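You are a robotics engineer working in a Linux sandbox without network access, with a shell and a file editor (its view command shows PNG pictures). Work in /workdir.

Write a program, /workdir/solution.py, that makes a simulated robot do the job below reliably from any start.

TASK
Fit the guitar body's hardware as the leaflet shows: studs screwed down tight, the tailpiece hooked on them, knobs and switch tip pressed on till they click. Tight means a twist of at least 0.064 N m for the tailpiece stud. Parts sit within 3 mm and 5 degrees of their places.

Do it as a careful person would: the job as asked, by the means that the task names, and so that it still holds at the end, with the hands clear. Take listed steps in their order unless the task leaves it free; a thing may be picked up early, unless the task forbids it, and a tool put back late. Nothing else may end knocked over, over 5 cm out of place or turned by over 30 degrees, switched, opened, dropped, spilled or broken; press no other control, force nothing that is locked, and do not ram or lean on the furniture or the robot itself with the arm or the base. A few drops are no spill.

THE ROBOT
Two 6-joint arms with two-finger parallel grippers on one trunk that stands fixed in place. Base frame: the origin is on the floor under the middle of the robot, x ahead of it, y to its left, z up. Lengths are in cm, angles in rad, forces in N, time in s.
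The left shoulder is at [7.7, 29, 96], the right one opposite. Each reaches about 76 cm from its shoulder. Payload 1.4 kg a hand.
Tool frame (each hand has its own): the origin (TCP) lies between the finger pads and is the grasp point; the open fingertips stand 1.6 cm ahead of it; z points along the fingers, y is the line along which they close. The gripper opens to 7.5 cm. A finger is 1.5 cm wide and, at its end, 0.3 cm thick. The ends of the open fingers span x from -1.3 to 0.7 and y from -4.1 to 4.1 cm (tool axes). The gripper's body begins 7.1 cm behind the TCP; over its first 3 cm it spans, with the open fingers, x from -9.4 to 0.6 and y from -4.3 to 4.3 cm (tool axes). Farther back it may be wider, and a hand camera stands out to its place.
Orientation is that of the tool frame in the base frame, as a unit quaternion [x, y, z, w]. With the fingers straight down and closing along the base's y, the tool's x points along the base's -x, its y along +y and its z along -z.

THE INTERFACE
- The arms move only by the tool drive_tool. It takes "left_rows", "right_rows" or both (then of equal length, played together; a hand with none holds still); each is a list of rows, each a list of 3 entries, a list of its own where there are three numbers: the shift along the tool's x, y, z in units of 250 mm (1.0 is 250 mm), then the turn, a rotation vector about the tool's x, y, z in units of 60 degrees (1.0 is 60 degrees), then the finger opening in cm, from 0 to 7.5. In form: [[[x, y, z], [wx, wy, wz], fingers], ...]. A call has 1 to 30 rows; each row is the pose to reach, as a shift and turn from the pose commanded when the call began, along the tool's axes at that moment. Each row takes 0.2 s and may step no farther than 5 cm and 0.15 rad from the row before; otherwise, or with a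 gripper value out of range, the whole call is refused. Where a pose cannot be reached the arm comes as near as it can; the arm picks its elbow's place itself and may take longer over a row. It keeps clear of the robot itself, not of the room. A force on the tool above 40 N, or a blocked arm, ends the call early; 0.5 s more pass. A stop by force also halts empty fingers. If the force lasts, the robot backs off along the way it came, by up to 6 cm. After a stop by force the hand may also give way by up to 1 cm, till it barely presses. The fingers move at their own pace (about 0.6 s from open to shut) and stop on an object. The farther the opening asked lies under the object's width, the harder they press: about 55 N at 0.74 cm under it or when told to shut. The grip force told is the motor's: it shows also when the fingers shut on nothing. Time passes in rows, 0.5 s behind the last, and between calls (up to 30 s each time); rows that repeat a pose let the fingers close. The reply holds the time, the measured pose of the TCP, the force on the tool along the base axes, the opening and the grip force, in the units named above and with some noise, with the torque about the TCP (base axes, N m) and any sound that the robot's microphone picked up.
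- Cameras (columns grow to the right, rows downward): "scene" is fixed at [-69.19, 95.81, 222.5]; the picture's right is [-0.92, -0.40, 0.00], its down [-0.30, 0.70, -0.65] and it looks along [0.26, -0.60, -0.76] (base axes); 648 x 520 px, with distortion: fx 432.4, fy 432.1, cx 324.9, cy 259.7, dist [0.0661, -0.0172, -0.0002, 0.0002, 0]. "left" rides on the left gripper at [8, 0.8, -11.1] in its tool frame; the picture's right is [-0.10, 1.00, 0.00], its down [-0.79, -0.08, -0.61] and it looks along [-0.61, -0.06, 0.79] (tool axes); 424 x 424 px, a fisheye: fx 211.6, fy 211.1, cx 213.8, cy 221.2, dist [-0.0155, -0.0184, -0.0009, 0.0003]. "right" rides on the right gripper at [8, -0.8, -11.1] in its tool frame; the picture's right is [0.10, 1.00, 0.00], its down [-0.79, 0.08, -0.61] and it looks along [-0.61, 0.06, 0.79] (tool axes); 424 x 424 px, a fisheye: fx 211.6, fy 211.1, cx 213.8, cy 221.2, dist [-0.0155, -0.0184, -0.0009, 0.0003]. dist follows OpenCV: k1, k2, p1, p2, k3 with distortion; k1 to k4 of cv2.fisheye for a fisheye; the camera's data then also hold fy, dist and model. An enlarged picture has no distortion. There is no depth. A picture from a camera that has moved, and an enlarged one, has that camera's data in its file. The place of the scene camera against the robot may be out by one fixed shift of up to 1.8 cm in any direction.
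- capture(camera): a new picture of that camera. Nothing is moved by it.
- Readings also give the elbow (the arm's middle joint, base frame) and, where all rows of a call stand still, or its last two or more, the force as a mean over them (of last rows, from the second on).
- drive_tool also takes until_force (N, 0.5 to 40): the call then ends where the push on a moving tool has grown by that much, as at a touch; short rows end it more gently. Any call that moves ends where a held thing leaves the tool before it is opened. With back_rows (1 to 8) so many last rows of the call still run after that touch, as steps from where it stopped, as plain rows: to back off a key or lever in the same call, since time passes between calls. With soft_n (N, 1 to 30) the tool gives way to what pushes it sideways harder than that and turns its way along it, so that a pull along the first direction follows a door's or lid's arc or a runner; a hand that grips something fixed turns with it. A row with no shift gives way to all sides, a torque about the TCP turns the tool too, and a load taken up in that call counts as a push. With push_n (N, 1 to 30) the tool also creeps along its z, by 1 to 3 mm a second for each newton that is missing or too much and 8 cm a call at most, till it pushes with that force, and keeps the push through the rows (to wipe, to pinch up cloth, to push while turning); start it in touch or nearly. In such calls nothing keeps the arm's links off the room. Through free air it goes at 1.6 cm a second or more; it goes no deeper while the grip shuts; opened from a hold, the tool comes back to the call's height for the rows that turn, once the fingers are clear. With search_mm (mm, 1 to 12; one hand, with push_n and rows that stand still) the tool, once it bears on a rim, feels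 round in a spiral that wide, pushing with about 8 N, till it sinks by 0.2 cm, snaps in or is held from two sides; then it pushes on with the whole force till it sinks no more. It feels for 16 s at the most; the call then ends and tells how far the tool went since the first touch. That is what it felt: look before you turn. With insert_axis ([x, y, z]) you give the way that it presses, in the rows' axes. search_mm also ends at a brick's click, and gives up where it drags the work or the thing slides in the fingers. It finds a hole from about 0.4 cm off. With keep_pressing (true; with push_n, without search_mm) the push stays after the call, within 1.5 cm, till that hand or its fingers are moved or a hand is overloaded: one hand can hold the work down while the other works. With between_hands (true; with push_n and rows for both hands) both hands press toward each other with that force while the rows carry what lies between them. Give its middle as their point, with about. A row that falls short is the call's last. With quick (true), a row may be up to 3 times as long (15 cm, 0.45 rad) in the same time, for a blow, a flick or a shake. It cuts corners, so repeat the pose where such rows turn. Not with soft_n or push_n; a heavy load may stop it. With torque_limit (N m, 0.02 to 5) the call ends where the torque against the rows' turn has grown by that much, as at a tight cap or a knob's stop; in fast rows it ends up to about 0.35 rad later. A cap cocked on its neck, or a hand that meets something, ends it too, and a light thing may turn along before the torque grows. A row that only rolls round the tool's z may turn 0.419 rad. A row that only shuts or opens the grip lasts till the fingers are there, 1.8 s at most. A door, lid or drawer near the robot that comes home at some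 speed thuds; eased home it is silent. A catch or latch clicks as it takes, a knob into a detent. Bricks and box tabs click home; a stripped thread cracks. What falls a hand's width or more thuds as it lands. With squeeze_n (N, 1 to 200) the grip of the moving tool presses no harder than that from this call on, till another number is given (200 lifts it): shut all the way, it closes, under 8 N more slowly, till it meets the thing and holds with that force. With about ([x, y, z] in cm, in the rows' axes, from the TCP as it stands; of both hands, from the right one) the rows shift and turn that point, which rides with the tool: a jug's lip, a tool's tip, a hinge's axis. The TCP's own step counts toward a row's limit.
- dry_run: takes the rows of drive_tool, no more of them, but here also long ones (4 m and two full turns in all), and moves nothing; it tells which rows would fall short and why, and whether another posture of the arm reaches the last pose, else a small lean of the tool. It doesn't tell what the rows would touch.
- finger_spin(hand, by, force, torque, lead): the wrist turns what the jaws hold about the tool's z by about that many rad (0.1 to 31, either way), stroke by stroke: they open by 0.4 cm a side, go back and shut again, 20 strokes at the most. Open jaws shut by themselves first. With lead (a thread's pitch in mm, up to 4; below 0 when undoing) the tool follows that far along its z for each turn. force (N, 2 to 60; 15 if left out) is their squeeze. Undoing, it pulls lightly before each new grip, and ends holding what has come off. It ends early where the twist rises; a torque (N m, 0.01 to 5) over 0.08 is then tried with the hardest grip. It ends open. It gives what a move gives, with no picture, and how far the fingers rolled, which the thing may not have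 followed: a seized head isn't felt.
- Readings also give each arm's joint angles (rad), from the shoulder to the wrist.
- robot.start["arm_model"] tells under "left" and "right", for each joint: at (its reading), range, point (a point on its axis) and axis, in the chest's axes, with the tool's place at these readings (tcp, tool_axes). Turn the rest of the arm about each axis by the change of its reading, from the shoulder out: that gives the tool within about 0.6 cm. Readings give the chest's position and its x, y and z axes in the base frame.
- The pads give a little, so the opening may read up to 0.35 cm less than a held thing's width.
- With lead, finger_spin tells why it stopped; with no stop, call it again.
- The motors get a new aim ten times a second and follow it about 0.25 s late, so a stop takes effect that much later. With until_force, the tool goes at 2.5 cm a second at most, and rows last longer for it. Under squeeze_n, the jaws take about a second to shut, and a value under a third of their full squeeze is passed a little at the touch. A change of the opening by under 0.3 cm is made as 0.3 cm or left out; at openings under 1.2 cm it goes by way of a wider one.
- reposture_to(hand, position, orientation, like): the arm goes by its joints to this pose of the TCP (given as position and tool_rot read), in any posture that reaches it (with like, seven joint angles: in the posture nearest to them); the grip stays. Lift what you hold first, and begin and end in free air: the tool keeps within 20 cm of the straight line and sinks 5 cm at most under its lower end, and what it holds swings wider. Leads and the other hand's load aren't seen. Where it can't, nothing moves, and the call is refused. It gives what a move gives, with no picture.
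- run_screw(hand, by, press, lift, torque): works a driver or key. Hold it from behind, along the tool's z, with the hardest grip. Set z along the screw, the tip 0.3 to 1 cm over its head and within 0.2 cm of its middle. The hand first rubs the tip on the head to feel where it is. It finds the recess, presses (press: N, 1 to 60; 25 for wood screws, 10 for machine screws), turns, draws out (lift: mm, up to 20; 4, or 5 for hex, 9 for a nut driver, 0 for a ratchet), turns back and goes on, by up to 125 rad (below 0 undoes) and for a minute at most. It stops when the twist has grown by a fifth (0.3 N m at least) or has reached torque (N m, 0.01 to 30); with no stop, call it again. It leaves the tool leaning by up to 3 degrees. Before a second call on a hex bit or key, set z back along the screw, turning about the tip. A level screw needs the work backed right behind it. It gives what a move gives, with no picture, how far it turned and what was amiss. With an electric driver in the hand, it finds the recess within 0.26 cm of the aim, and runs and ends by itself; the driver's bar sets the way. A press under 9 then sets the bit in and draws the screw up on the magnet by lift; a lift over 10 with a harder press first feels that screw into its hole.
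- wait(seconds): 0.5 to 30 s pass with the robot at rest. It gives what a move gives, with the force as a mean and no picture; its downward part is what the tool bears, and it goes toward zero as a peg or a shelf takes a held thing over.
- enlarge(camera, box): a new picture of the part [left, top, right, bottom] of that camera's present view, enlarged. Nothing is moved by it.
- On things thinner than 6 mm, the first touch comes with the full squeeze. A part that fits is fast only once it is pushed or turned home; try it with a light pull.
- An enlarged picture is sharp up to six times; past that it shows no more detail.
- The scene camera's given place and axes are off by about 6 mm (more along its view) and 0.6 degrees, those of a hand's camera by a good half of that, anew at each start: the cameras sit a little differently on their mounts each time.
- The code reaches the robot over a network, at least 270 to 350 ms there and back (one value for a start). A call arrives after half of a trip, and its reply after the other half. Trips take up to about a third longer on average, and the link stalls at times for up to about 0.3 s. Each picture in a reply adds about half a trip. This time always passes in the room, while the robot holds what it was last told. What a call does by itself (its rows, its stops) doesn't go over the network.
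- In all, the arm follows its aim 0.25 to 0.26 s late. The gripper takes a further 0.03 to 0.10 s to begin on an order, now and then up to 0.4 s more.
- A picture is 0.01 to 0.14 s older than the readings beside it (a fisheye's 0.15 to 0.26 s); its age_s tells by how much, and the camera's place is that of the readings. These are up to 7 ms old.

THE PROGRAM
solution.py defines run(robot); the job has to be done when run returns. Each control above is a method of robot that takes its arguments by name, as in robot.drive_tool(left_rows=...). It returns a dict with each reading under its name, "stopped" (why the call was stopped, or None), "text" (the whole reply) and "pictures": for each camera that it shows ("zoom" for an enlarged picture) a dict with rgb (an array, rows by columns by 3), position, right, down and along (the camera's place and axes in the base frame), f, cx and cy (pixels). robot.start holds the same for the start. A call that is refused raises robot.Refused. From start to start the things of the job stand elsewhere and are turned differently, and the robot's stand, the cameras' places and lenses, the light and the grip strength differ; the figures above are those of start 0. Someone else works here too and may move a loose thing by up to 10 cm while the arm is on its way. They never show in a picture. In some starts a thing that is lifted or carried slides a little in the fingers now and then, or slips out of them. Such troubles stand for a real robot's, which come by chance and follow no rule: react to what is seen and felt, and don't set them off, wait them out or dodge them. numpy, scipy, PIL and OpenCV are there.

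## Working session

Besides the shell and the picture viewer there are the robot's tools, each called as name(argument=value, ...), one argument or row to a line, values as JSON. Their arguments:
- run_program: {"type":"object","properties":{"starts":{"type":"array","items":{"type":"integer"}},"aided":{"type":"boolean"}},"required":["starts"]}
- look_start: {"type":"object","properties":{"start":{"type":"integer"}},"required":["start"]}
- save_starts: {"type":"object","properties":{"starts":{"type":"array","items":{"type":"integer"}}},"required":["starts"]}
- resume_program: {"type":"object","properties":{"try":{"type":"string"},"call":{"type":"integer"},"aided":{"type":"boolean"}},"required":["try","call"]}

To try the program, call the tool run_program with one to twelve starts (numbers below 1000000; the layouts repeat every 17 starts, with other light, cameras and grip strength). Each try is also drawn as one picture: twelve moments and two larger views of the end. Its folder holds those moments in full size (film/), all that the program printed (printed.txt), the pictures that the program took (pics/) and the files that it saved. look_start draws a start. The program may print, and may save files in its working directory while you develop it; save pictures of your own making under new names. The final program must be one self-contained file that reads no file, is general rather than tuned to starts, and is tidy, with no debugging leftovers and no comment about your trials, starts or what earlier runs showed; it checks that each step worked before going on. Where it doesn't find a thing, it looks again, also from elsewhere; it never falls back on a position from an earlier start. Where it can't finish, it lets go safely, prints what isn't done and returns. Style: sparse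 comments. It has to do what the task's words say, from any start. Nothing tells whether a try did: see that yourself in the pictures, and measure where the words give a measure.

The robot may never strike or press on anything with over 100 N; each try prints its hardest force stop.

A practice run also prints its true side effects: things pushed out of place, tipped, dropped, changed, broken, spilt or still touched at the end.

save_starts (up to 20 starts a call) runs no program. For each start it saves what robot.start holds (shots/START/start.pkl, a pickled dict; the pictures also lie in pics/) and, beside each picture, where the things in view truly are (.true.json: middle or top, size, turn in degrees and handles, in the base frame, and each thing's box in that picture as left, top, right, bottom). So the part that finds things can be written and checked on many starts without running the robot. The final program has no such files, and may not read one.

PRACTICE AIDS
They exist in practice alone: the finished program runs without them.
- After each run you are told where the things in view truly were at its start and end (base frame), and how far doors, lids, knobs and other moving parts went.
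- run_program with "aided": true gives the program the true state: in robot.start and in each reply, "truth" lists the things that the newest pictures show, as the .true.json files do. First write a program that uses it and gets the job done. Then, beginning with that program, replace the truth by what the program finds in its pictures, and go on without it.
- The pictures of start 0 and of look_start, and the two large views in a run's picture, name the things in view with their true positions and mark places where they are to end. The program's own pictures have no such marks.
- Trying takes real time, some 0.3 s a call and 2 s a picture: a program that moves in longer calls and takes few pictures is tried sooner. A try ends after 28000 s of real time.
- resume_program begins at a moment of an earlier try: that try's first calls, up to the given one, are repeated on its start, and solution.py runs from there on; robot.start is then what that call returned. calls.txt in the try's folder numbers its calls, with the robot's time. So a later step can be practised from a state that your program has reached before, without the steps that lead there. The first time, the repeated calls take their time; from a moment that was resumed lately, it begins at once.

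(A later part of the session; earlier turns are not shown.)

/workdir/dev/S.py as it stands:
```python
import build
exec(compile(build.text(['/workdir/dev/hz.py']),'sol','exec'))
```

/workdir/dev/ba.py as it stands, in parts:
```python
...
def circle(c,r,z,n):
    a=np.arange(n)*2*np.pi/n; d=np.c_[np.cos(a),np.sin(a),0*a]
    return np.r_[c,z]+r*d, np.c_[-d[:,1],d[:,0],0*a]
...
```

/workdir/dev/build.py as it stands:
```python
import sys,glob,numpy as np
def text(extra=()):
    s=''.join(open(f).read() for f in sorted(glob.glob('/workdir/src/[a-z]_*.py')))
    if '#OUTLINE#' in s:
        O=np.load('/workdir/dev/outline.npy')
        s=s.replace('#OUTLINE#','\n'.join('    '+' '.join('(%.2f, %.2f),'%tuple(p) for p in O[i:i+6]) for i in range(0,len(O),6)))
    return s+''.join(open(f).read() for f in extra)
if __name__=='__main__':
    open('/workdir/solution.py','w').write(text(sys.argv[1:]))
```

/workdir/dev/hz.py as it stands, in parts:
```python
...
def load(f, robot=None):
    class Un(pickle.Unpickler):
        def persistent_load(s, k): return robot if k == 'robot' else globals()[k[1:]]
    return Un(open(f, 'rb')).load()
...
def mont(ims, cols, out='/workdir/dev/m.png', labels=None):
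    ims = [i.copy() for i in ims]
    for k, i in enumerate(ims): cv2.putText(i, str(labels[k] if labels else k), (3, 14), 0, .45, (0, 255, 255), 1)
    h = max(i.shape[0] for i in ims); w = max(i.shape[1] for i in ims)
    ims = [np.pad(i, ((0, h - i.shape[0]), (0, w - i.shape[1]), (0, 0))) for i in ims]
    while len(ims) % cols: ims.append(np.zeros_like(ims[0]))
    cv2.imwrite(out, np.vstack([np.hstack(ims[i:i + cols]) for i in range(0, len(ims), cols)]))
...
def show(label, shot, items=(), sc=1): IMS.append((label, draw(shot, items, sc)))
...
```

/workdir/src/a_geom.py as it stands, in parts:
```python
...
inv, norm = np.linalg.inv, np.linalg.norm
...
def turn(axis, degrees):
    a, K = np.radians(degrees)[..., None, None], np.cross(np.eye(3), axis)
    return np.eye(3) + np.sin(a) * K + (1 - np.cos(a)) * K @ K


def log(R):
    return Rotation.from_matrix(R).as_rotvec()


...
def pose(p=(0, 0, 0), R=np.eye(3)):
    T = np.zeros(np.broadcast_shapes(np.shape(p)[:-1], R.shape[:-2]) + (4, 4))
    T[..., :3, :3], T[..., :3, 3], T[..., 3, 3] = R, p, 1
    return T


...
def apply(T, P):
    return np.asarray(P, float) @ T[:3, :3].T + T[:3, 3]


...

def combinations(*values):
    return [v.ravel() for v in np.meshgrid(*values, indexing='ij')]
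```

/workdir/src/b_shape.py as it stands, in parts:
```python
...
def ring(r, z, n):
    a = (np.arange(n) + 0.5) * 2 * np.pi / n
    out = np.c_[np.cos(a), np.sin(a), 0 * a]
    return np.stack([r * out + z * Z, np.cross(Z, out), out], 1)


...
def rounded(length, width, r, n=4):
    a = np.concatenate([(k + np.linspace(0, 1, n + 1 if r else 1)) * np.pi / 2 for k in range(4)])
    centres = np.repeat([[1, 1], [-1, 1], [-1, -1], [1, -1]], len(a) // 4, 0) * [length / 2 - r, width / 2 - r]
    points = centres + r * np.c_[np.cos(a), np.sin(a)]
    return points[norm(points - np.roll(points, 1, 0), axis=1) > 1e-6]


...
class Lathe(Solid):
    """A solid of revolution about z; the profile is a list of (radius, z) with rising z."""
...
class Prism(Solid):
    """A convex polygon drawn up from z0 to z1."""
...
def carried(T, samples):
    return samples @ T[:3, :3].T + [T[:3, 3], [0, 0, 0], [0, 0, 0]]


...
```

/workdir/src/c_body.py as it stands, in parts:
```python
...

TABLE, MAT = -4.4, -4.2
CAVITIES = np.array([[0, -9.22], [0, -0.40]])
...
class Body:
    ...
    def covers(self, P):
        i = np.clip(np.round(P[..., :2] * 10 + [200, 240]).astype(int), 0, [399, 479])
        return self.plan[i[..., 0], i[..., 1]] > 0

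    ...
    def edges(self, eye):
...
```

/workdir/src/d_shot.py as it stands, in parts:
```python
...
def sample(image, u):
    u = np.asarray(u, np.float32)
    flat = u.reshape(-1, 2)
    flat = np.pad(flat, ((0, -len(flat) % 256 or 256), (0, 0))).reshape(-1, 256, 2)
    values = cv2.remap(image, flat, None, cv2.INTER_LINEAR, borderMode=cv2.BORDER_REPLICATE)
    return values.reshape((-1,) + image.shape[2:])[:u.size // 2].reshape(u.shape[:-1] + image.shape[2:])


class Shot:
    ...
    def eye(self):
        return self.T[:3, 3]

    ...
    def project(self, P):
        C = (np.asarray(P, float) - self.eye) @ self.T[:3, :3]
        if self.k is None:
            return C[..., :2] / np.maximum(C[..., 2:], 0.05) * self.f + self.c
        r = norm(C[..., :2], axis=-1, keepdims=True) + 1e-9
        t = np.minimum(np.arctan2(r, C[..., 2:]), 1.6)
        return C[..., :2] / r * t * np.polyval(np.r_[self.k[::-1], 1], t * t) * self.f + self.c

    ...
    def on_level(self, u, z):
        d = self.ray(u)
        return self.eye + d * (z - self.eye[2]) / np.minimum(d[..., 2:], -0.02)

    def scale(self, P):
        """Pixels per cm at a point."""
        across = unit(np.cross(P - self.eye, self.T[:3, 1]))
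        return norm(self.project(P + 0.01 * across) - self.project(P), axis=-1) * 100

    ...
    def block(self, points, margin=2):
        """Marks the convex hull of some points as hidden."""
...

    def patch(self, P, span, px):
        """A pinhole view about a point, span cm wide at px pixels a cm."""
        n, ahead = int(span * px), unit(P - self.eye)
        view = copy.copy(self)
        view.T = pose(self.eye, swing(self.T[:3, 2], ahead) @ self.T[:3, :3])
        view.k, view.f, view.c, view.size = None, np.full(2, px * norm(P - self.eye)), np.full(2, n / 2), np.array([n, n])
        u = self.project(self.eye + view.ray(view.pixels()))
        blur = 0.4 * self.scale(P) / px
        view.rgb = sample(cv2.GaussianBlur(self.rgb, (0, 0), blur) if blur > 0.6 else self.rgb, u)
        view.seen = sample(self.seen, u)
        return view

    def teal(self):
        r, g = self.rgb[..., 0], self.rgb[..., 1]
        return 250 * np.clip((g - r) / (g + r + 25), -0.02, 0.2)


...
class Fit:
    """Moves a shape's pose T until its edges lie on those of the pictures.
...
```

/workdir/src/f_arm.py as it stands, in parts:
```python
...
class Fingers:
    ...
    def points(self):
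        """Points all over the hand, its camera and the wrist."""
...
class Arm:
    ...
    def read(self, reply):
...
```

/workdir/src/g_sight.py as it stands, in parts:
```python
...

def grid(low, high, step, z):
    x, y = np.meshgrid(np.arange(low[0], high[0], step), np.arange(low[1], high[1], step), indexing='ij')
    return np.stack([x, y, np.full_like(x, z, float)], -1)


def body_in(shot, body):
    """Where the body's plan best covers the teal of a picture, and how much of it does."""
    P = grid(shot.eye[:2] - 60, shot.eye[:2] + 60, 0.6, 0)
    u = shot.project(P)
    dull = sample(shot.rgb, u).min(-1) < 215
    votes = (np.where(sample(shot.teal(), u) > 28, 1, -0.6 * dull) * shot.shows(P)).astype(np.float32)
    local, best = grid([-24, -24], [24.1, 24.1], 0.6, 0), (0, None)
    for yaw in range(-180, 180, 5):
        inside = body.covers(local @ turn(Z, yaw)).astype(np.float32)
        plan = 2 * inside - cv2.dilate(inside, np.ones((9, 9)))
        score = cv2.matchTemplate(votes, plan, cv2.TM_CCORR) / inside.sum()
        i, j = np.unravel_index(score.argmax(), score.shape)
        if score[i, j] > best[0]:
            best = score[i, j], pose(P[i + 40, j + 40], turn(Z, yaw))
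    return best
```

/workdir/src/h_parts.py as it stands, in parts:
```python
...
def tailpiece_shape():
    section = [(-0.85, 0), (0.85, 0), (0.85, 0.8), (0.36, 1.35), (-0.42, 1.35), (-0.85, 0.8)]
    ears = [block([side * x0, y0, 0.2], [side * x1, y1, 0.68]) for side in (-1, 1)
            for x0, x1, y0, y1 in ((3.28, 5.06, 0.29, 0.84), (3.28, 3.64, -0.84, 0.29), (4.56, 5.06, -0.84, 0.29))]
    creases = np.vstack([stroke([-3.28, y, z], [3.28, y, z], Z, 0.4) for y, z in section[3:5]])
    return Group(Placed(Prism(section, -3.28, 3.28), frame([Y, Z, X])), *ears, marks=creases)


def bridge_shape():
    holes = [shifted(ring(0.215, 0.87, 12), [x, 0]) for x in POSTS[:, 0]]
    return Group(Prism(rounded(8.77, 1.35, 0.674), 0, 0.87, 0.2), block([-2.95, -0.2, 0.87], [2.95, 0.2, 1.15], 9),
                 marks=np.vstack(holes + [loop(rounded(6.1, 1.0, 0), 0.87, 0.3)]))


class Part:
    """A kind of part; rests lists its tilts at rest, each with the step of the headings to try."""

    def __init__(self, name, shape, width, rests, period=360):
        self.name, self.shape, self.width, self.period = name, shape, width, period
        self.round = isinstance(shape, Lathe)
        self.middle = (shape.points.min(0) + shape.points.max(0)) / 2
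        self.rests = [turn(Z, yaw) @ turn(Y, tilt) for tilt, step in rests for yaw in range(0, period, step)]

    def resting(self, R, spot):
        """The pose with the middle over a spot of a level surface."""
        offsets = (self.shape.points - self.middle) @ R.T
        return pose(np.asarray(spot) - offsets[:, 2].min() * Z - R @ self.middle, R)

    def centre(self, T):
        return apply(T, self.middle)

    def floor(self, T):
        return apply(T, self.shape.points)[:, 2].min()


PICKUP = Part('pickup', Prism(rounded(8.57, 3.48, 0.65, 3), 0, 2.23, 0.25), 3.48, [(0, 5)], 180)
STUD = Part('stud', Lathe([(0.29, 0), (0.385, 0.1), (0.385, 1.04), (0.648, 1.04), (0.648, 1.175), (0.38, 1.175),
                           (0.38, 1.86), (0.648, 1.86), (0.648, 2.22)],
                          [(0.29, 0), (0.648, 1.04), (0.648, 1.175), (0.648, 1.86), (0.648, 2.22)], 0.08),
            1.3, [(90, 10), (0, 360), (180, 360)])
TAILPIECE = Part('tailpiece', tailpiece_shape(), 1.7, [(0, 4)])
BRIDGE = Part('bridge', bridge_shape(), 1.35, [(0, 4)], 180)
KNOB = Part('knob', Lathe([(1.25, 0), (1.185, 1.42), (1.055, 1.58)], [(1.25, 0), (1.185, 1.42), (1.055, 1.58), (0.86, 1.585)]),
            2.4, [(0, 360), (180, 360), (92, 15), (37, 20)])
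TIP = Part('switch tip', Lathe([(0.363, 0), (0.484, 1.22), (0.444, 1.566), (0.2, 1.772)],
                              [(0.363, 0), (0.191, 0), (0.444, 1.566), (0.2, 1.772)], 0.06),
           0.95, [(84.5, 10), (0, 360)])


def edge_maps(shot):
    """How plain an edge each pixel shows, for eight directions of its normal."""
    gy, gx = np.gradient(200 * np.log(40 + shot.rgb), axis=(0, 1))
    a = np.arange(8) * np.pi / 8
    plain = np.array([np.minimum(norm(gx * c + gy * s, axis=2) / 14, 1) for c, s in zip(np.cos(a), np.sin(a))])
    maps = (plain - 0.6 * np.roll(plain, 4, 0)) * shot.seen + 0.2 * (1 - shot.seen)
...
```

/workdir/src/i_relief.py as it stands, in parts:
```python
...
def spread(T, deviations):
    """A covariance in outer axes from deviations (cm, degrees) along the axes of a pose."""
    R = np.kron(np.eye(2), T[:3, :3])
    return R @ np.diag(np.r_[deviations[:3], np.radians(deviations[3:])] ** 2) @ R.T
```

View /workdir/dev/m.png

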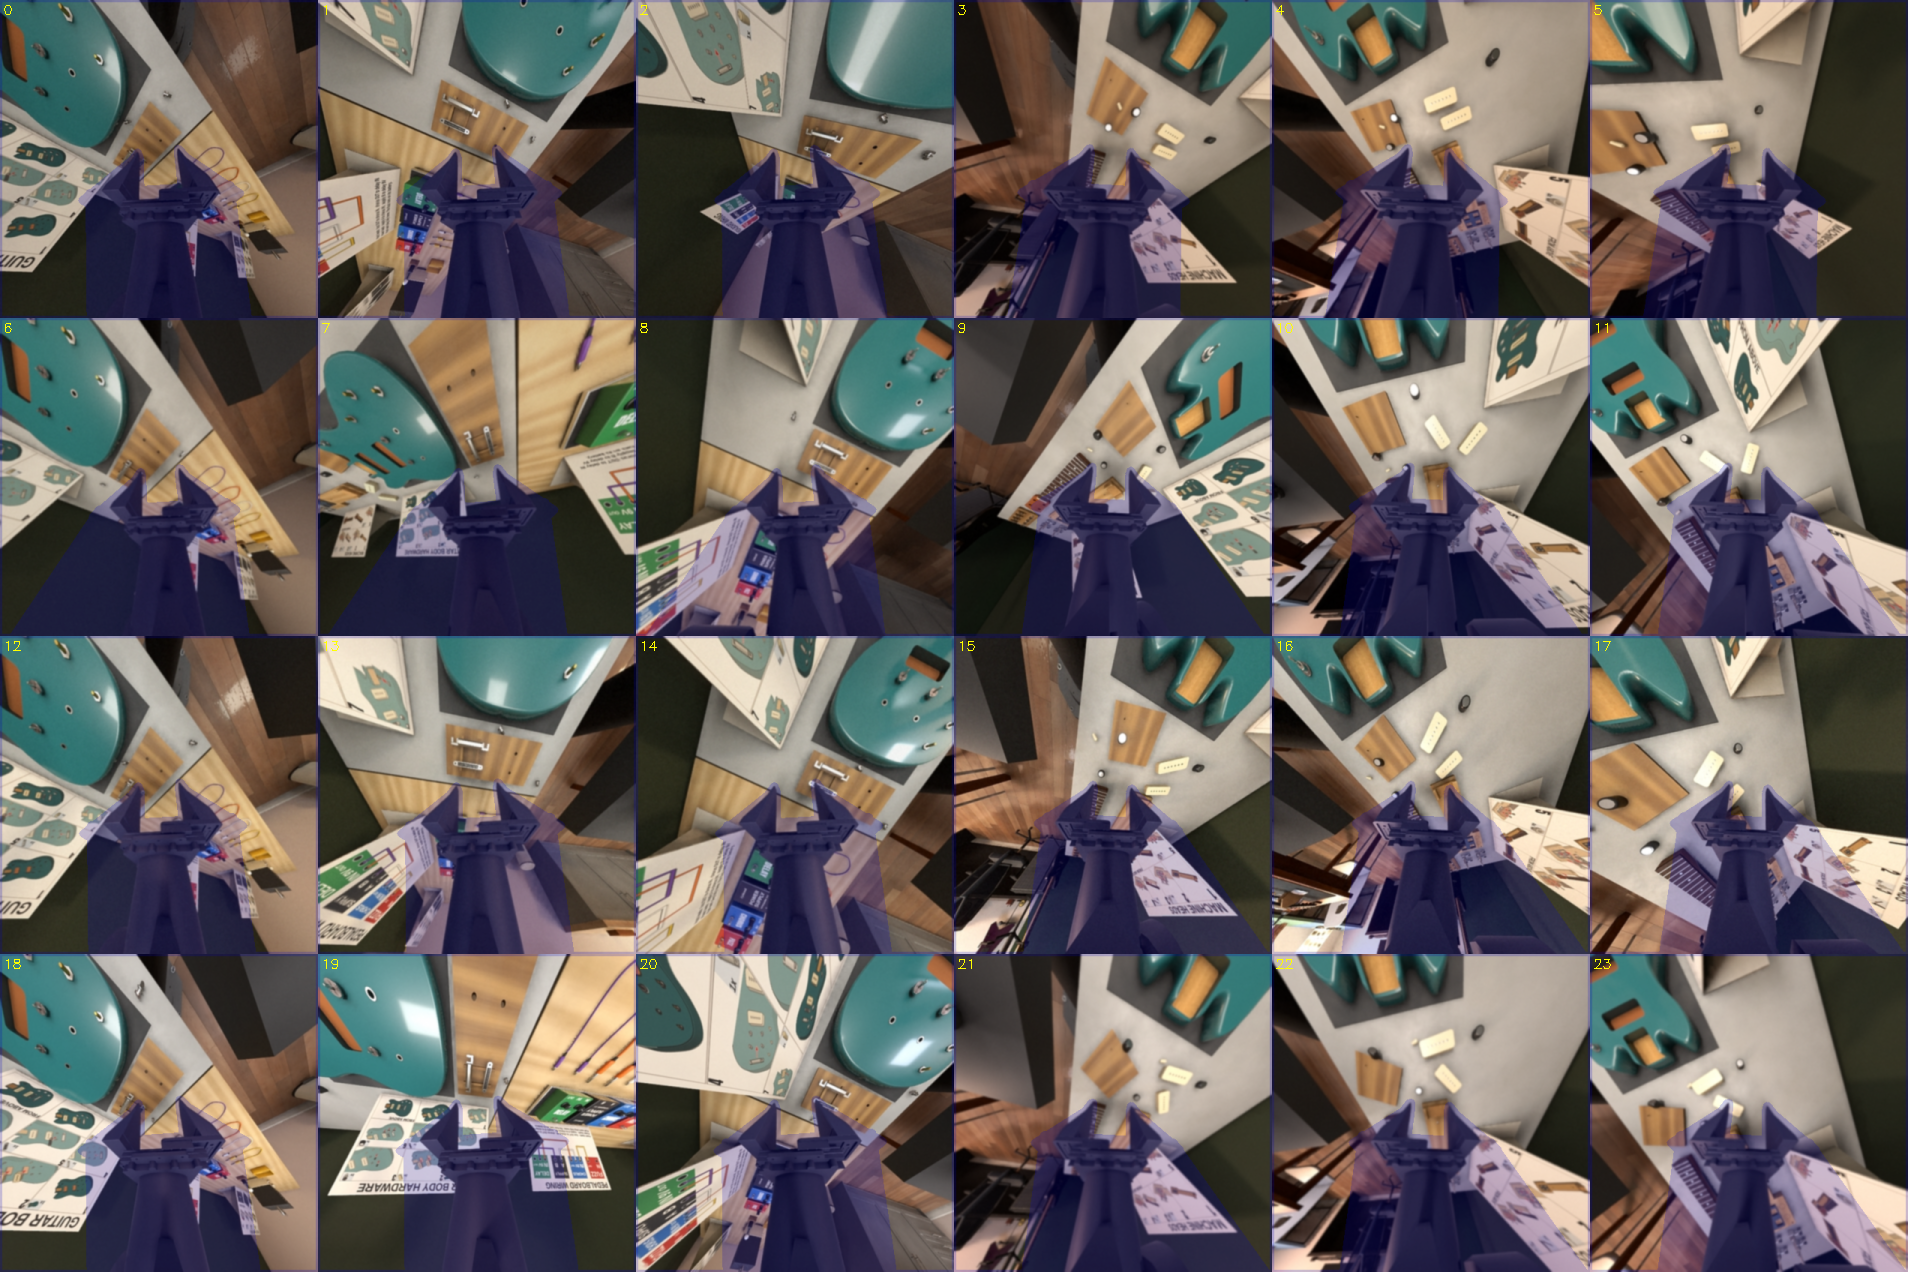

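```bash
cd /workdir/dev; cat > sc.py <<'EOF'
from S import *
DB=pickle.load(open('db.pkl','rb')); SC=load('sc.pkl')
for k in SC:
    for o in SC[k][1]:
        for s in o[2]: s.rgb=s.rgb.astype(np.float32); s.seen=s.seen.astype(np.float32)
NAME={'soapbar pickup':'pickup','tailpiece stud':'stud','control knob':'knob'}
def truths(k): return [(NAME.get(t[0],t[0]),)+t[1:] for t in DB[k][1]]
EOF
cat > q2.py <<'EOF'
from sc import *
ims=[]
for k in (0,7,13,15):
    for side,p,s,ok in SC[k][1][:]:
        P=grid(p[:2]-16,p[:2]+16,.1,TABLE+.5); u=s[0].project(P); im=sample(s[0].rgb,u); m=sample(s[0].seen,u)<.5; im[m]*=.4
        im=np.ascontiguousarray(im[::-1,::-1,::-1]).astype(np.uint8)
        for t in truths(k):
            c=s[0].on_level(s[0].project(t[1]),TABLE+.5); q=(320-(c[:2]-p[:2]+16)*10)[::-1]
            if t[0] in('stud','switch tip'): cv2.circle(im,tuple(q.astype(int)),22,(255,0,255),1)
        ims.append(im)
mont(ims,6)
EOF
python3 q2.py
```

```text
(no output)
```

View /workdir/dev/m.png

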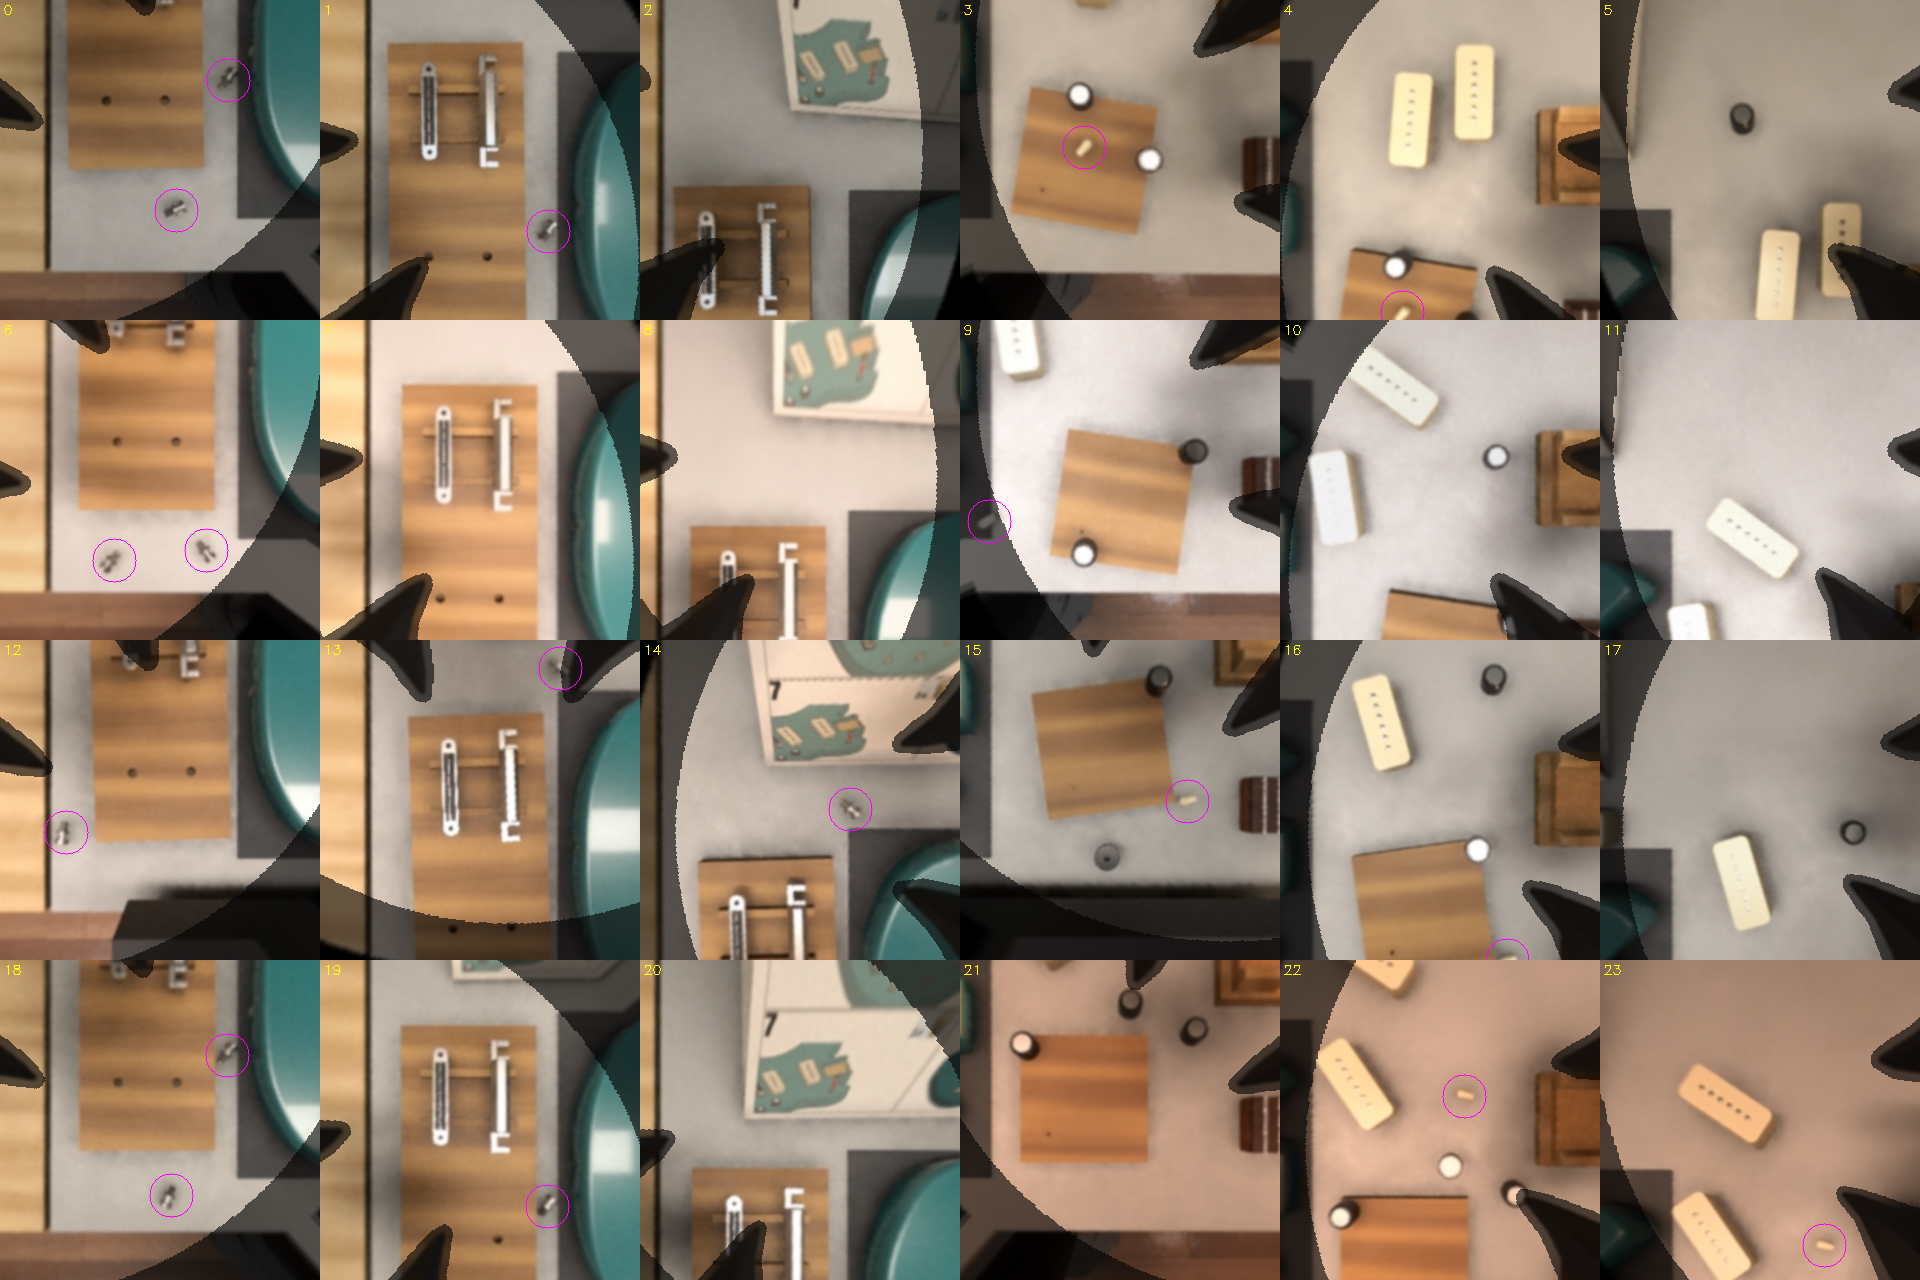

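```bash
cd /workdir; python3 - <<'EOF'
def sub(f,a,b):
    s=open(f).read(); assert a in s,(f,a); open(f,'w').write(s.replace(a,b))
def cut(f,a,b,new=''):
    s=open(f).read(); i=s.index(a); j=s.index(b,i) if b else len(s); open(f,'w').write(s[:i]+new+s[j:])
cut('src/d_shot.py','    def patch(','    def teal(','''    def plan(self, P):
        """The logarithm of the colours, with the hues stressed, over a grid of points; and which of them show."""
        middle = P[len(P) // 2, len(P) // 2]
        u, blur = self.project(P), 0.4 * self.scale(middle) * norm(P[1, 0] - P[0, 0])
        colour = np.log(30 + sample(cv2.GaussianBlur(self.rgb, (0, 0), blur) if blur > 0.6 else self.rgb, u))
        return 2.5 * colour - 1.5 * colour.mean(-1, keepdims=True), sample(self.seen, u)

''')
cut('src/g_sight.py','def grid(','def body_in(')
sub('src/a_geom.py','def combinations(','''def grid(low, high, step, z):
    x, y = np.meshgrid(np.arange(low[0], high[0], step), np.arange(low[1], high[1], step), indexing='ij')
    return np.stack([x, y, np.full_like(x, z, float)], -1)


def combinations(''')
sub('src/c_body.py','TABLE, MAT = -4.4, -4.2','TABLE, MAT, BOARD, RAILS = -4.4, -4.2, -3.4, -2.1')
cut('src/h_parts.py','class Part:',None,'''class Part:
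    """A kind of part. It rests at some tilts, each with a step of the headings to try.

    Its plainest edges then lie at about the height `brow`.
    """

    def __init__(self, name, shape, brow, rests, period=360):
        self.name, self.shape, self.brow, self.round = name, shape, brow, isinstance(shape, Lathe)
        self.middle = (shape.points.min(0) + shape.points.max(0)) / 2
        self.rests = [turn(Z, yaw) @ turn(Y, tilt) for tilt, step in rests for yaw in range(0, period, step)]

    def resting(self, R, spot):
        """The pose with the middle over a spot of a level surface."""
        lowest = ((self.shape.points - self.middle) @ R[..., 2, :, None]).min(-2)
        return pose(spot - lowest * Z - R @ self.middle, R)

    def centre(self, T):
        return apply(T, self.middle)

    def floor(self, T):
        return apply(T, self.shape.points)[:, 2].min()


PICKUP = Part('pickup', Prism(rounded(8.57, 3.48, 0.65, 3), 0, 2.23, 0.25), 2.23, [(0, 5)], 180)
STUD = Part('stud', Lathe([(0.29, 0), (0.385, 0.1), (0.385, 1.04), (0.648, 1.04), (0.648, 1.175), (0.38, 1.175),
                           (0.38, 1.86), (0.648, 1.86), (0.648, 2.22)],
                          [(0.29, 0), (0.648, 1.04), (0.648, 1.175), (0.648, 1.86), (0.648, 2.22)], 0.08),
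            0.7, [(90, 10), (0, 360), (180, 360)])
TAILPIECE = Part('tailpiece', tailpiece_shape(), 0.8, [(0, 4)])
BRIDGE = Part('bridge', bridge_shape(), 0.87, [(0, 4)], 180)
KNOB = Part('knob', Lathe([(1.25, 0), (1.185, 1.42), (1.055, 1.58)],
                          [(0.31, 0), (1.25, 0), (1.185, 1.42), (1.055, 1.58), (0.86, 1.585)]),
            1.4, [(0, 360), (180, 360), (92, 15), (37, 20)])
TIP = Part('switch tip', Lathe([(0.363, 0), (0.484, 1.22), (0.444, 1.566), (0.2, 1.772)],
                              [(0.363, 0), (0.191, 0), (0.444, 1.566), (0.2, 1.772)], 0.06),
           0.45, [(84.5, 10), (0, 360)])
KNOB_BOARD = Part('knob board', Prism(rounded(12.5, 12.5, 0), 0, 1, 0.6), 1, [(0, 3)], 90)
PARTS_BOARD = Part('parts board', Prism(rounded(27, 13, 0), 0, 1, 0.8), 1, [(0, 2)], 180)


def peaks(score, apart, count):
    """The cells of the highest summits of a map."""
    top = np.argwhere(score >= cv2.dilate(score, np.ones((2 * int(apart) + 1,) * 2)))
    return top[np.argsort(-score[tuple(top.T)])[:count]]


def edge_maps(colour, seen):
    """How plain an edge each pixel shows, for eight directions of its normal."""
    gx, gy = np.gradient(colour / 0.07, axis=(0, 1))
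    a = np.arange(8) * np.pi / 8
    plain = np.array([np.minimum(norm(gx * c + gy * s, axis=2), 1) for c, s in zip(np.cos(a), np.sin(a))])
    maps = (plain - 0.6 * np.roll(plain, 4, 0)) * seen + 0.25 * (1 - seen)
    return [cv2.dilate(m.astype(np.float32), np.ones((2, 2))) for m in maps]


def likely_poses(part, shot, spot, radius, count, each=1):
    """Slides the part's outline, in all its resting poses, over the picture near a spot of a surface."""
    px, z = min(np.clip(45 / part.shape.span, 3.5, 18), 1.1 * shot.scale(spot)), spot[2] + part.brow
    slide, half = int(radius * px), int(0.75 * part.shape.span * px) + 2
    P = grid(spot - (slide + half) / px, spot + (slide + half + 0.5) / px, 1 / px, z)
    maps, found = edge_maps(*shot.plan(P)), []
    for R in part.rests:
        T = part.resting(R, spot)
        samples = carried(T, part.shape.edges(apply(inv(T), shot.eye)))
        rays = np.array([samples[:, 0], samples[:, 0] + 0.01 * samples[:, 1]]) - shot.eye
        here, ahead = (shot.eye + rays * (z - shot.eye[2]) / rays[..., 2:] - spot)[..., :2] * px
        bins = np.round(np.arctan2(*((ahead - here) * [1, -1]).T) * 8 / np.pi).astype(int) % 8
        cells = np.unique(np.c_[np.clip(np.round(here + half + 0.5), 0, 2 * half).astype(int), bins], axis=0)
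        score = sum(maps[k][i:i + 2 * slide + 1, j:j + 2 * slide + 1] for i, j, k in cells) / len(cells)
        found += [(score[i, j], pose([(i - slide) / px, (j - slide) / px, 0]) @ T) for i, j in peaks(score, px, each)]
    return sorted(found, key=lambda f: -f[0])[:count]


def specks(shot, spot, radius, size, count):
    """Places that differ from their surroundings on all sides, with how much they do."""
    P = grid(spot - radius - 2.5, spot + radius + 2.5, 0.16, spot[2] + 0.6)
    colour, seen = shot.plan(P)

    def around(image, cm, n):
        return [np.roll(image, np.round(step[:2] / 0.16).astype(int), (0, 1)) for step in ring(cm, 0, n)[:, 0]]

    inner, score = around(colour, 0.2 * size, 6) + [colour], 9
    for outer, shown in zip(around(cv2.blur(colour, (3, 3)), 0.5 * size + 0.6, 10), around(seen, 0.5 * size + 0.6, 10)):
        score = np.minimum(score, sum(np.minimum(norm(c - outer, axis=2), 0.7) for c in inner) / 7 + (shown < 0.9))
    score = cv2.GaussianBlur(score.astype(np.float32), (0, 0), 1.2) * (norm(P - spot, axis=2) < radius)
    score *= cv2.erode(seen, np.ones((9, 9)))
    return [(score[i, j], P[i, j]) for i, j in peaks(score, 7, count)]


''')
EOF
cd dev; cat > q3.py <<'EOF'
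from sc import *
def distinct(found,d):
    out=[]
    for s,T in found:
        if all(norm(T[:2,3]-U[:2,3])>d for _,U in out): out.append((s,T))
    return out
t0=time.time(); R={}
for k in sorted(SC):
    tr=truths(k)
    for side,p,s,ok in SC[k][1]:
        for part,z in ((PARTS_BOARD,TABLE),(TAILPIECE,RAILS),(BRIDGE,RAILS)) if side=='left' else ((KNOB_BOARD,TABLE),(PICKUP,TABLE)):
            for sc,T in distinct(likely_poses(part,s[0],np.r_[p[:2],z],13,40,2),2)[:3]:
                f=Fit(part.shape,T,s[:1],spread(np.eye(4),[.5,.5,.1,.3,.3,4]),np.geomspace(.6,.15,4),part.centre(T))
                c=part.centre(f.T); d=min(norm((t[1]-c)[:2]) for t in tr if t[0]==part.name)
                R.setdefault(part.name,[]).append((k,sc,f.support,d,f.count,c))
print(time.time()-t0)
for n,v in R.items():
    print(n); T=[x for x in v if x[3]<1]; F=[x for x in v if x[3]>=1]
    best=[max([(round(x[1],2),round(x[2],2),round(x[3],2)) for x in T if x[0]==k] or [(0,)]) for k in range(17)]
    print(' true',' '.join('/'.join('%.2f'%y for y in b) for b in best))
    print(' false',' '.join('%d:%.2f/%.2f/%d(%.0f)'%(x[0],x[1],x[2],x[4],x[3]) for x in sorted(F,key=lambda x:-x[1]-x[2])[:8]))
EOF
python3 q3.py
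```

```text
60.4486517906189
parts board
 true 0.81/0.93/0.16 0.77/0.81/0.23 0.86/0.85/0.16 0.77/0.79/0.29 0.79/0.90/0.22 0.75/0.79/0.19 0.82/0.87/0.15 0.82/0.89/0.14 0.71/0.78/0.19 0.80/0.85/0.19 0.77/0.77/0.11 0.76/0.84/0.22 0.80/0.88/0.16 0.75/0.86/0.23 0.84/0.88/0.12 0.79/0.87/0.13 0.77/0.88/0.21
 false 4:0.68/0.71/94(5) 4:0.69/0.65/83(4) 15:0.69/0.64/92(4) 16:0.64/0.64/74(5) 16:0.67/0.61/76(7) 3:0.70/0.57/93(2) 13:0.68/0.57/91(4) 11:0.69/0.56/90(4)
tailpiece
 true 0.69/0.68/0.06 0.71/0.40/0.76 0.72/0.64/0.21 0.67/0.67/0.13 0.70/0.72/0.16 0.70/0.60/0.11 0.69/0.56/0.14 0.72/0.68/0.16 0.70/0.61/0.17 0.71/0.65/0.19 0.72/0.67/0.13 0.69/0.66/0.19 0.70/0.63/0.16 0.71/0.44/0.37 0.72/0.68/0.16 0.72/0.68/0.17 0.69/0.71/0.17
 false 1:0.66/0.37/305(6) 11:0.66/0.38/305(6) 13:0.65/0.37/295(6) 16:0.64/0.36/302(5) 5:0.65/0.35/300(5) 8:0.64/0.36/302(6) 2:0.67/0.32/277(6) 15:0.63/0.36/293(17)
bridge
 true 0.75/0.65/0.13 0.81/0.58/0.22 0.79/0.60/0.12 0.80/0.55/0.20 0.77/0.69/0.14 0.77/0.61/0.10 0.78/0.59/0.12 0.82/0.53/0.13 0.77/0.50/0.16 0.81/0.46/0.14 0.76/0.63/0.14 0.81/0.60/0.21 0.80/0.52/0.14 0.78/0.65/0.21 0.78/0.62/0.11 0.80/0.60/0.14 0.79/0.64/0.20
 false 1:0.74/0.50/221(6) 9:0.77/0.46/214(6) 13:0.75/0.46/217(6) 3:0.74/0.46/216(5) 11:0.72/0.47/222(5) 11:0.75/0.42/223(5) 1:0.75/0.40/223(5) 8:0.74/0.40/222(5)
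knob board
 true 0.76/0.82/0.07 0.80/0.84/0.08 0.89/0.92/0.02 0.88/0.91/0.00 0.76/0.93/0.03 0.83/0.92/0.05 0.88/0.95/0.03 0.74/0.87/0.09 0.80/0.84/0.07 0.84/0.86/0.37 0.85/0.76/0.13 0.86/0.89/0.09 0.84/0.81/0.04 0.81/0.73/0.12 0.78/0.95/0.14 0.85/0.85/0.03 0.82/0.82/0.02
 false 2:0.63/0.57/82(38) 15:0.60/0.60/83(3) 7:0.71/0.47/84(3) 6:0.55/0.62/82(3) 11:0.75/0.38/76(3) 2:0.66/0.48/74(7) 3:0.75/0.39/82(3) 8:0.71/0.38/84(3)
pickup
 true 0.92/0.77/0.12 0.92/0.77/0.08 0.92/0.93/0.03 0.88/0.90/0.06 0.91/0.97/0.07 0.92/0.79/0.17 0.94/0.70/0.03 0.84/0.61/0.04 0.89/0.78/0.14 0.87/0.65/0.11 0.92/0.65/0.16 0.95/0.96/0.02 0.91/0.77/0.08 0.85/0.71/0.06 0.90/0.74/0.14 0.79/0.70/0.13 0.89/0.72/0.08
 false 16:0.69/0.58/132(12) 13:0.69/0.48/149(14) 2:0.77/0.40/140(10) 11:0.77/0.39/148(7) 4:0.71/0.43/144(14) 10:0.70/0.44/138(10) 6:0.65/0.49/140(2) 16:0.72/0.42/149(16)
```

```bash
cd /workdir/dev; cat > q4.py <<'EOF'
from sc import *
t0=time.time(); body=Body()
for size in (1.7,2.4):
  print('size',size)
  for k in sorted(SC):
    tr=truths(k); C=[]
    for side,p,s,ok in SC[k][1]:
        sh=copy.deepcopy(s[0])
        for t in tr:
            if t[0] in('pickup','tailpiece','bridge'):
                part={'pickup':PICKUP,'tailpiece':TAILPIECE,'bridge':BRIDGE}[t[0]]; R=turn(Z,t[2]+90)
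                sh.block(apply(pose(t[1]-R@part.middle,R),part.shape.points),1)
        for sc,P in specks(sh,p,14,size,12):
            if body.covers(sh.on_level(sh.project(P),0)): continue
            d,n=min((norm((t[1]-P)[:2]),t[0]) for t in tr if t[0] in('stud','knob','switch tip'))
            if all(norm(P-c[1])>1.3 or sc>c[0] for c in C): C=[c for c in C if norm(P-c[1])>1.3]+[(sc,P,n[:2] if d<1.3 else None)]
    C.sort(key=lambda c:-c[0]); print(k,' '.join('%s%.0f'%(c[2] or '(%.0f,%.0f)'%tuple(c[1][:2]),c[0]*100) for c in C[:12] if c[2] or c[0]>.13), sum(c[2] is not None for c in C[:14]))
print(time.time()-t0)
EOF
python3 q4.py
```

```text
size 1.7
0 kn69 kn68 sw58 (-2,39)58 (-9,39)58 (-18,39)57 (-13,39)57 (6,39)56 (-15,39)56 (1,39)55 (11,39)55 (20,39)55 3
1 kn68 kn60 kn60 (-2,39)58 (1,39)56 (6,39)56 (-15,39)56 (-13,39)55 (11,39)55 (-9,39)54 st47 (18,39)46 4
2 (27,-21)67 (27,-19)58 kn58 (1,39)57 (-9,39)57 (-2,39)56 (-18,39)56 (9,39)56 (-13,39)55 (6,39)55 (-16,39)54 (13,39)54 2
3 (31,-27)68 (31,-26)62 (31,-23)60 (6,39)57 (1,39)56 (-2,39)56 (-13,39)56 kn56 (-9,39)55 (11,39)55 kn54 kn53 3
4 kn64 (24,-22)62 (-8,39)59 (6,39)59 (-18,39)58 (-13,39)58 (-2,39)58 (12,39)58 (10,39)57 (-15,39)57 (2,39)57 kn53 3
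5 (25,-23)62 (-18,39)57 kn57 (6,39)57 (11,39)57 (-13,39)56 (1,39)56 (-15,39)56 (-8,39)56 (-2,39)56 kn53 (-5,39)53 3
6 (-3,39)56 (6,39)56 (-18,39)56 (12,39)56 (1,39)55 (-9,39)55 (-16,39)55 (-13,39)55 (-5,39)52 kn52 kn51 kn49 3
7 kn60 (6,39)58 (-2,39)57 (-18,39)56 (-9,39)56 (-13,39)56 (11,39)55 (-5,39)55 (-15,39)53 (18,39)53 kn52 (-7,26)46 2
8 kn69 (26,-17)61 (25,-18)60 (-2,39)57 (6,39)56 (1,39)56 (-13,39)56 (-15,39)55 (11,39)55 (-8,39)55 (4,39)53 kn53 3
9 kn66 (-22,-27)59 (-3,39)58 (6,39)57 (-18,39)56 (11,39)55 (-14,39)55 (-9,39)55 (0,39)54 (-5,39)53 (3,39)51 kn49 3
10 kn69 kn69 (-8,39)58 (-18,39)58 (28,-20)57 (-2,39)57 (11,39)57 (-13,39)57 (-15,39)56 kn56 (1,39)56 (4,39)56 3
11 kn59 (-2,39)58 (6,39)58 kn58 (-13,39)57 (-9,39)57 (1,39)57 (11,39)56 (-18,39)55 kn55 (13,39)54 kn50 4
12 kn64 (6,39)57 (-9,39)57 (-3,39)56 (-15,39)56 (-18,39)56 (12,39)55 (-13,39)55 (1,39)54 kn54 (25,-16)52 (19,39)49 2
13 kn65 (-2,39)59 (-9,39)58 (6,39)58 (-18,39)57 (11,39)57 (1,39)57 (-13,39)56 (3,39)56 kn51 (30,27)50 (2,18)45 2
14 kn62 (-2,39)59 (-18,39)57 (-9,39)56 (13,39)56 (-13,39)56 (1,39)55 (-5,39)55 (9,39)54 (6,39)54 (4,39)54 kn52 2
15 kn64 kn61 (-18,39)58 (-2,39)58 (-9,39)57 (-15,39)56 (11,39)56 (-13,39)56 (1,39)56 (5,39)55 kn54 st47 5
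16 kn63 kn59 (-2,39)59 (1,39)59 kn58 (10,39)58 (-18,39)57 (-13,39)57 (-10,39)57 (3,39)57 (7,39)56 (-5,39)55 3
size 2.4
0 kn69 kn69 kn64 (-8,39)52 (11,16)52 (-2,39)52 sw52 (-17,39)51 (-18,39)51 (9,39)51 (13,39)51 (-4,39)50 4
1 kn70 kn61 kn58 (-18,39)52 (-3,39)51 (1,39)51 (-15,39)50 (6,39)50 (12,39)50 (-8,39)49 (-11,15)48 st48 4
2 (27,-21)68 kn56 kn53 (13,39)52 (1,39)52 kn52 (-9,39)52 (29,-20)51 (-4,39)51 (9,39)50 (-17,39)50 (-18,39)50 3
3 kn69 (31,-27)67 (31,-23)57 kn55 (-19,38)53 kn53 st53 (-9,39)51 (7,39)51 (-12,-46)51 (1,39)50 (-3,39)50 4
4 kn70 (24,-22)60 kn56 (-8,39)53 (6,39)52 (11,39)52 (-17,39)52 (13,39)52 (-13,39)52 (9,39)51 (-11,39)51 (-3,39)51 2
5 (25,-23)63 kn63 kn54 (-18,39)52 kn52 (-17,39)52 (-13,39)51 (11,39)51 (-14,39)51 (6,39)51 (1,39)51 (-8,39)50 3
6 kn56 kn53 (11,16)52 (-3,39)52 (-8,39)51 (-18,39)51 (7,39)51 (11,39)51 (8,39)50 (1,39)50 (-6,39)50 kn50 4
7 kn65 kn53 st53 (-18,39)52 (-2,39)52 (6,39)51 (-13,39)51 (-11,39)51 (-9,39)51 (9,39)50 (18,39)50 (11,39)50 3
8 kn66 (26,-17)58 (25,-18)56 (-18,39)53 (-2,39)52 kn51 (1,39)50 (-13,39)50 (7,39)50 (-14,39)50 (-8,39)50 (-11,39)50 2
9 kn70 kn64 (-22,-27)58 (-3,39)52 (-9,39)52 (6,39)51 (-18,39)51 st50 kn50 (9,39)50 (11,39)50 (-13,39)50 4
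10 kn70 kn70 (28,-20)59 (-9,39)53 (-18,39)53 (-4,39)52 (-14,39)52 (8,39)51 kn51 (-1,39)50 (11,39)50 (1,39)50 4
11 kn70 kn56 (7,39)52 (30,17)52 (-2,39)52 (-19,33)52 (1,39)52 (11,39)51 (-18,39)51 (-9,39)51 (13,39)50 (-17,39)50 2
12 kn69 (25,-16)65 kn62 kn56 (6,39)53 (-2,39)51 (11,39)51 (13,39)51 (-17,39)51 (1,39)51 (-8,39)51 (-12,39)51 3
13 kn69 (6,39)53 (-9,39)53 (-2,39)53 (1,39)52 (3,39)52 (-17,39)52 (-19,28)52 (13,39)51 (-11,15)51 (-12,39)50 (-11,39)50 3
14 kn70 (13,39)53 kn53 (-3,39)53 (-9,39)51 (-18,39)50 (-17,39)50 (9,39)50 (-14,39)49 (1,39)49 (-1,39)49 (2,39)49 2
15 kn62 kn62 kn54 (-18,39)53 (-2,39)52 (-8,39)51 (-11,39)51 (-14,39)51 (13,39)50 (-4,39)50 (11,39)50 (9,39)50 4
16 kn67 kn57 (-18,39)53 (11,39)53 (-13,39)53 (-14,39)53 (-4,39)52 (-10,39)52 (-1,39)52 (1,39)52 (8,39)52 (-3,39)51 2
16.015839338302612
```

```bash
cd /workdir; python3 - <<'EOF'
def sub(f,a,b):
    s=open(f).read(); assert a in s,(f,a); open(f,'w').write(s.replace(a,b))
sub('src/h_parts.py','''    for outer, shown in zip(around(cv2.blur(colour, (3, 3)), 0.5 * size + 0.6, 10), around(seen, 0.5 * size + 0.6, 10)):
''','''    for outer, shown in zip(*(around(image, 0.5 * size + 0.6, 24) for image in (colour, seen))):
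''')
sub('dev/q4.py',"if body.covers(sh.on_level(sh.project(P),0)): continue","if body.covers(sh.on_level(sh.project(P),0)) or P[1]>38.3 or P[0]<-20.5 or (P[0]>22 and -24<P[1]<20): continue")
sub('dev/q4.py',"(1.7,2.4)","(2.0,)")
sub('dev/q4.py',"C[:12] if c[2] or c[0]>.13","C[:16] if c[2] or c[0]>.15")
EOF
cd dev; python3 q4.py
```

```text
size 2.0
0 kn70 kn70 sw59 (-5,27)47 st46 (-4,33)46 (-5,-36)42 (-3,-26)42 (-4,-31)41 kn37 (13,14)36 st36 (-12,-45)36 (-8,-46)36 (9,-43)35 (11,-45)33 6
1 kn70 kn59 kn55 st44 (-19,22)43 (-19,25)43 (-19,30)43 (-5,-27)42 (-19,-25)42 (-5,-29)42 (-19,33)42 (-19,34)41 (-5,-24)41 (-6,32)38 (-19,-30)37 (-8,-46)37 4
2 kn51 kn46 (-7,26)46 kn45 (-7,32)44 st44 (-2,-35)37 (-8,-46)37 (-2,-33)37 (-2,-26)36 (-2,-25)36 (-2,-30)36 (-12,-45)35 (10,-43)35 (-6,17)34 st33 4
3 (31,-27)68 kn63 (31,-26)58 kn54 kn54 kn54 st48 (-19,22)44 (-19,27)42 (-19,-27)42 (-19,31)42 (-19,29)41 (-19,-30)41 (-19,-29)41 (-19,-32)41 (-8,-46)41 5
4 kn69 kn50 (-9,34)47 (-5,-36)44 (-4,-33)44 (-3,-28)44 (-6,-38)43 (-4,-32)43 (-4,-31)43 kn42 kn42 st38 (-9,28)38 (27,-25)38 (-8,-46)37 (-13,-45)36 5
5 kn55 kn47 kn45 (-6,25)44 (-6,31)41 (-2,-32)37 (-2,-34)37 (-13,-45)37 (-3,-24)37 (-3,-25)37 (-9,-45)37 (-3,-29)36 (-3,-27)36 (-3,-30)36 (-6,17)36 (4,-43)33 3
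6 kn48 kn45 (-4,26)43 kn43 st42 (-2,-26)41 st41 (-2,-35)40 (-2,-33)40 (-2,-29)39 kn39 (-13,-45)36 (-4,32)36 (-8,-45)36 (-10,-45)35 (8,-43)33 6
7 kn55 st49 kn48 st46 (-7,26)46 (-5,-29)45 (-7,32)44 (-6,-38)44 (-6,-35)43 (-6,-32)43 kn38 (10,-43)37 (-8,-46)37 (14,13)35 (8,-43)35 (11,-45)33 5
8 kn69 kn60 kn50 (-19,23)44 (-19,27)43 (-19,29)41 (-3,25)40 kn40 (-3,31)40 (-19,33)40 st39 (-5,-25)37 (-8,-46)37 (-20,-37)36 (-18,-25)36 (-4,-31)36 5
9 kn64 kn64 (-7,32)45 (-7,26)44 st40 (17,-35)37 (-8,-46)37 kn36 st35 (21,-34)35 (-3,-33)34 (-11,-46)34 (14,13)33 (-6,-34)33 (10,-20)32 (-1,20)32 5
10 kn70 kn70 kn53 (-7,25)47 kn45 kn42 st40 (-6,31)39 (-13,-46)38 st38 (-8,-45)37 (0,20)31 (16,11)31 (10,20)31 (2,-43)30 (-11,-20)30 7
11 kn64 kn58 kn57 kn47 (-19,-30)42 (-19,22)42 (-18,-27)41 (-19,28)41 (-19,26)41 (-19,-34)40 (-2,-33)40 (-19,-35)40 (-2,-30)40 (-2,-22)40 (-2,-26)39 (-6,32)39 4
12 kn63 kn51 kn48 (-7,26)47 (-7,32)46 kn40 st38 sw37 (-13,-46)37 (-3,-33)36 (10,-43)35 (-3,-30)35 (11,-45)35 (-4,-26)34 (-4,-28)34 (-4,-24)34 6
13 kn69 (30,27)50 (13,30)45 (13,25)44 (-19,-27)43 (13,23)42 (-7,25)42 (26,20)42 (-19,-38)42 (-19,21)41 (-19,-40)41 (-7,31)41 (-18,-30)40 (-19,24)40 (-19,-35)40 (8,29)40 1
14 kn68 (-7,26)50 kn45 (-7,32)45 (10,-42)42 st42 kn39 (11,-45)37 (-12,-45)36 (-8,-46)36 (5,-42)35 (19,-28)34 st34 (2,-43)33 (27,22)32 (0,-27)32 5
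15 kn62 kn58 kn48 st45 (-7,26)44 (29,28)43 (-6,32)41 (-2,-30)40 (24,21)39 (-2,-34)39 (-2,-27)37 st37 (-9,-45)36 (-13,-45)36 (-11,-45)35 (-6,17)35 5
16 kn64 kn58 kn51 (26,35)50 (-7,31)41 (-7,-28)41 (-7,25)40 (21,18)39 (32,25)39 (22,27)37 (-2,-32)36 (-11,-45)36 (-8,-46)35 (-5,-36)35 (-4,-35)34 (20,12)34 3
16.99362349510193
```

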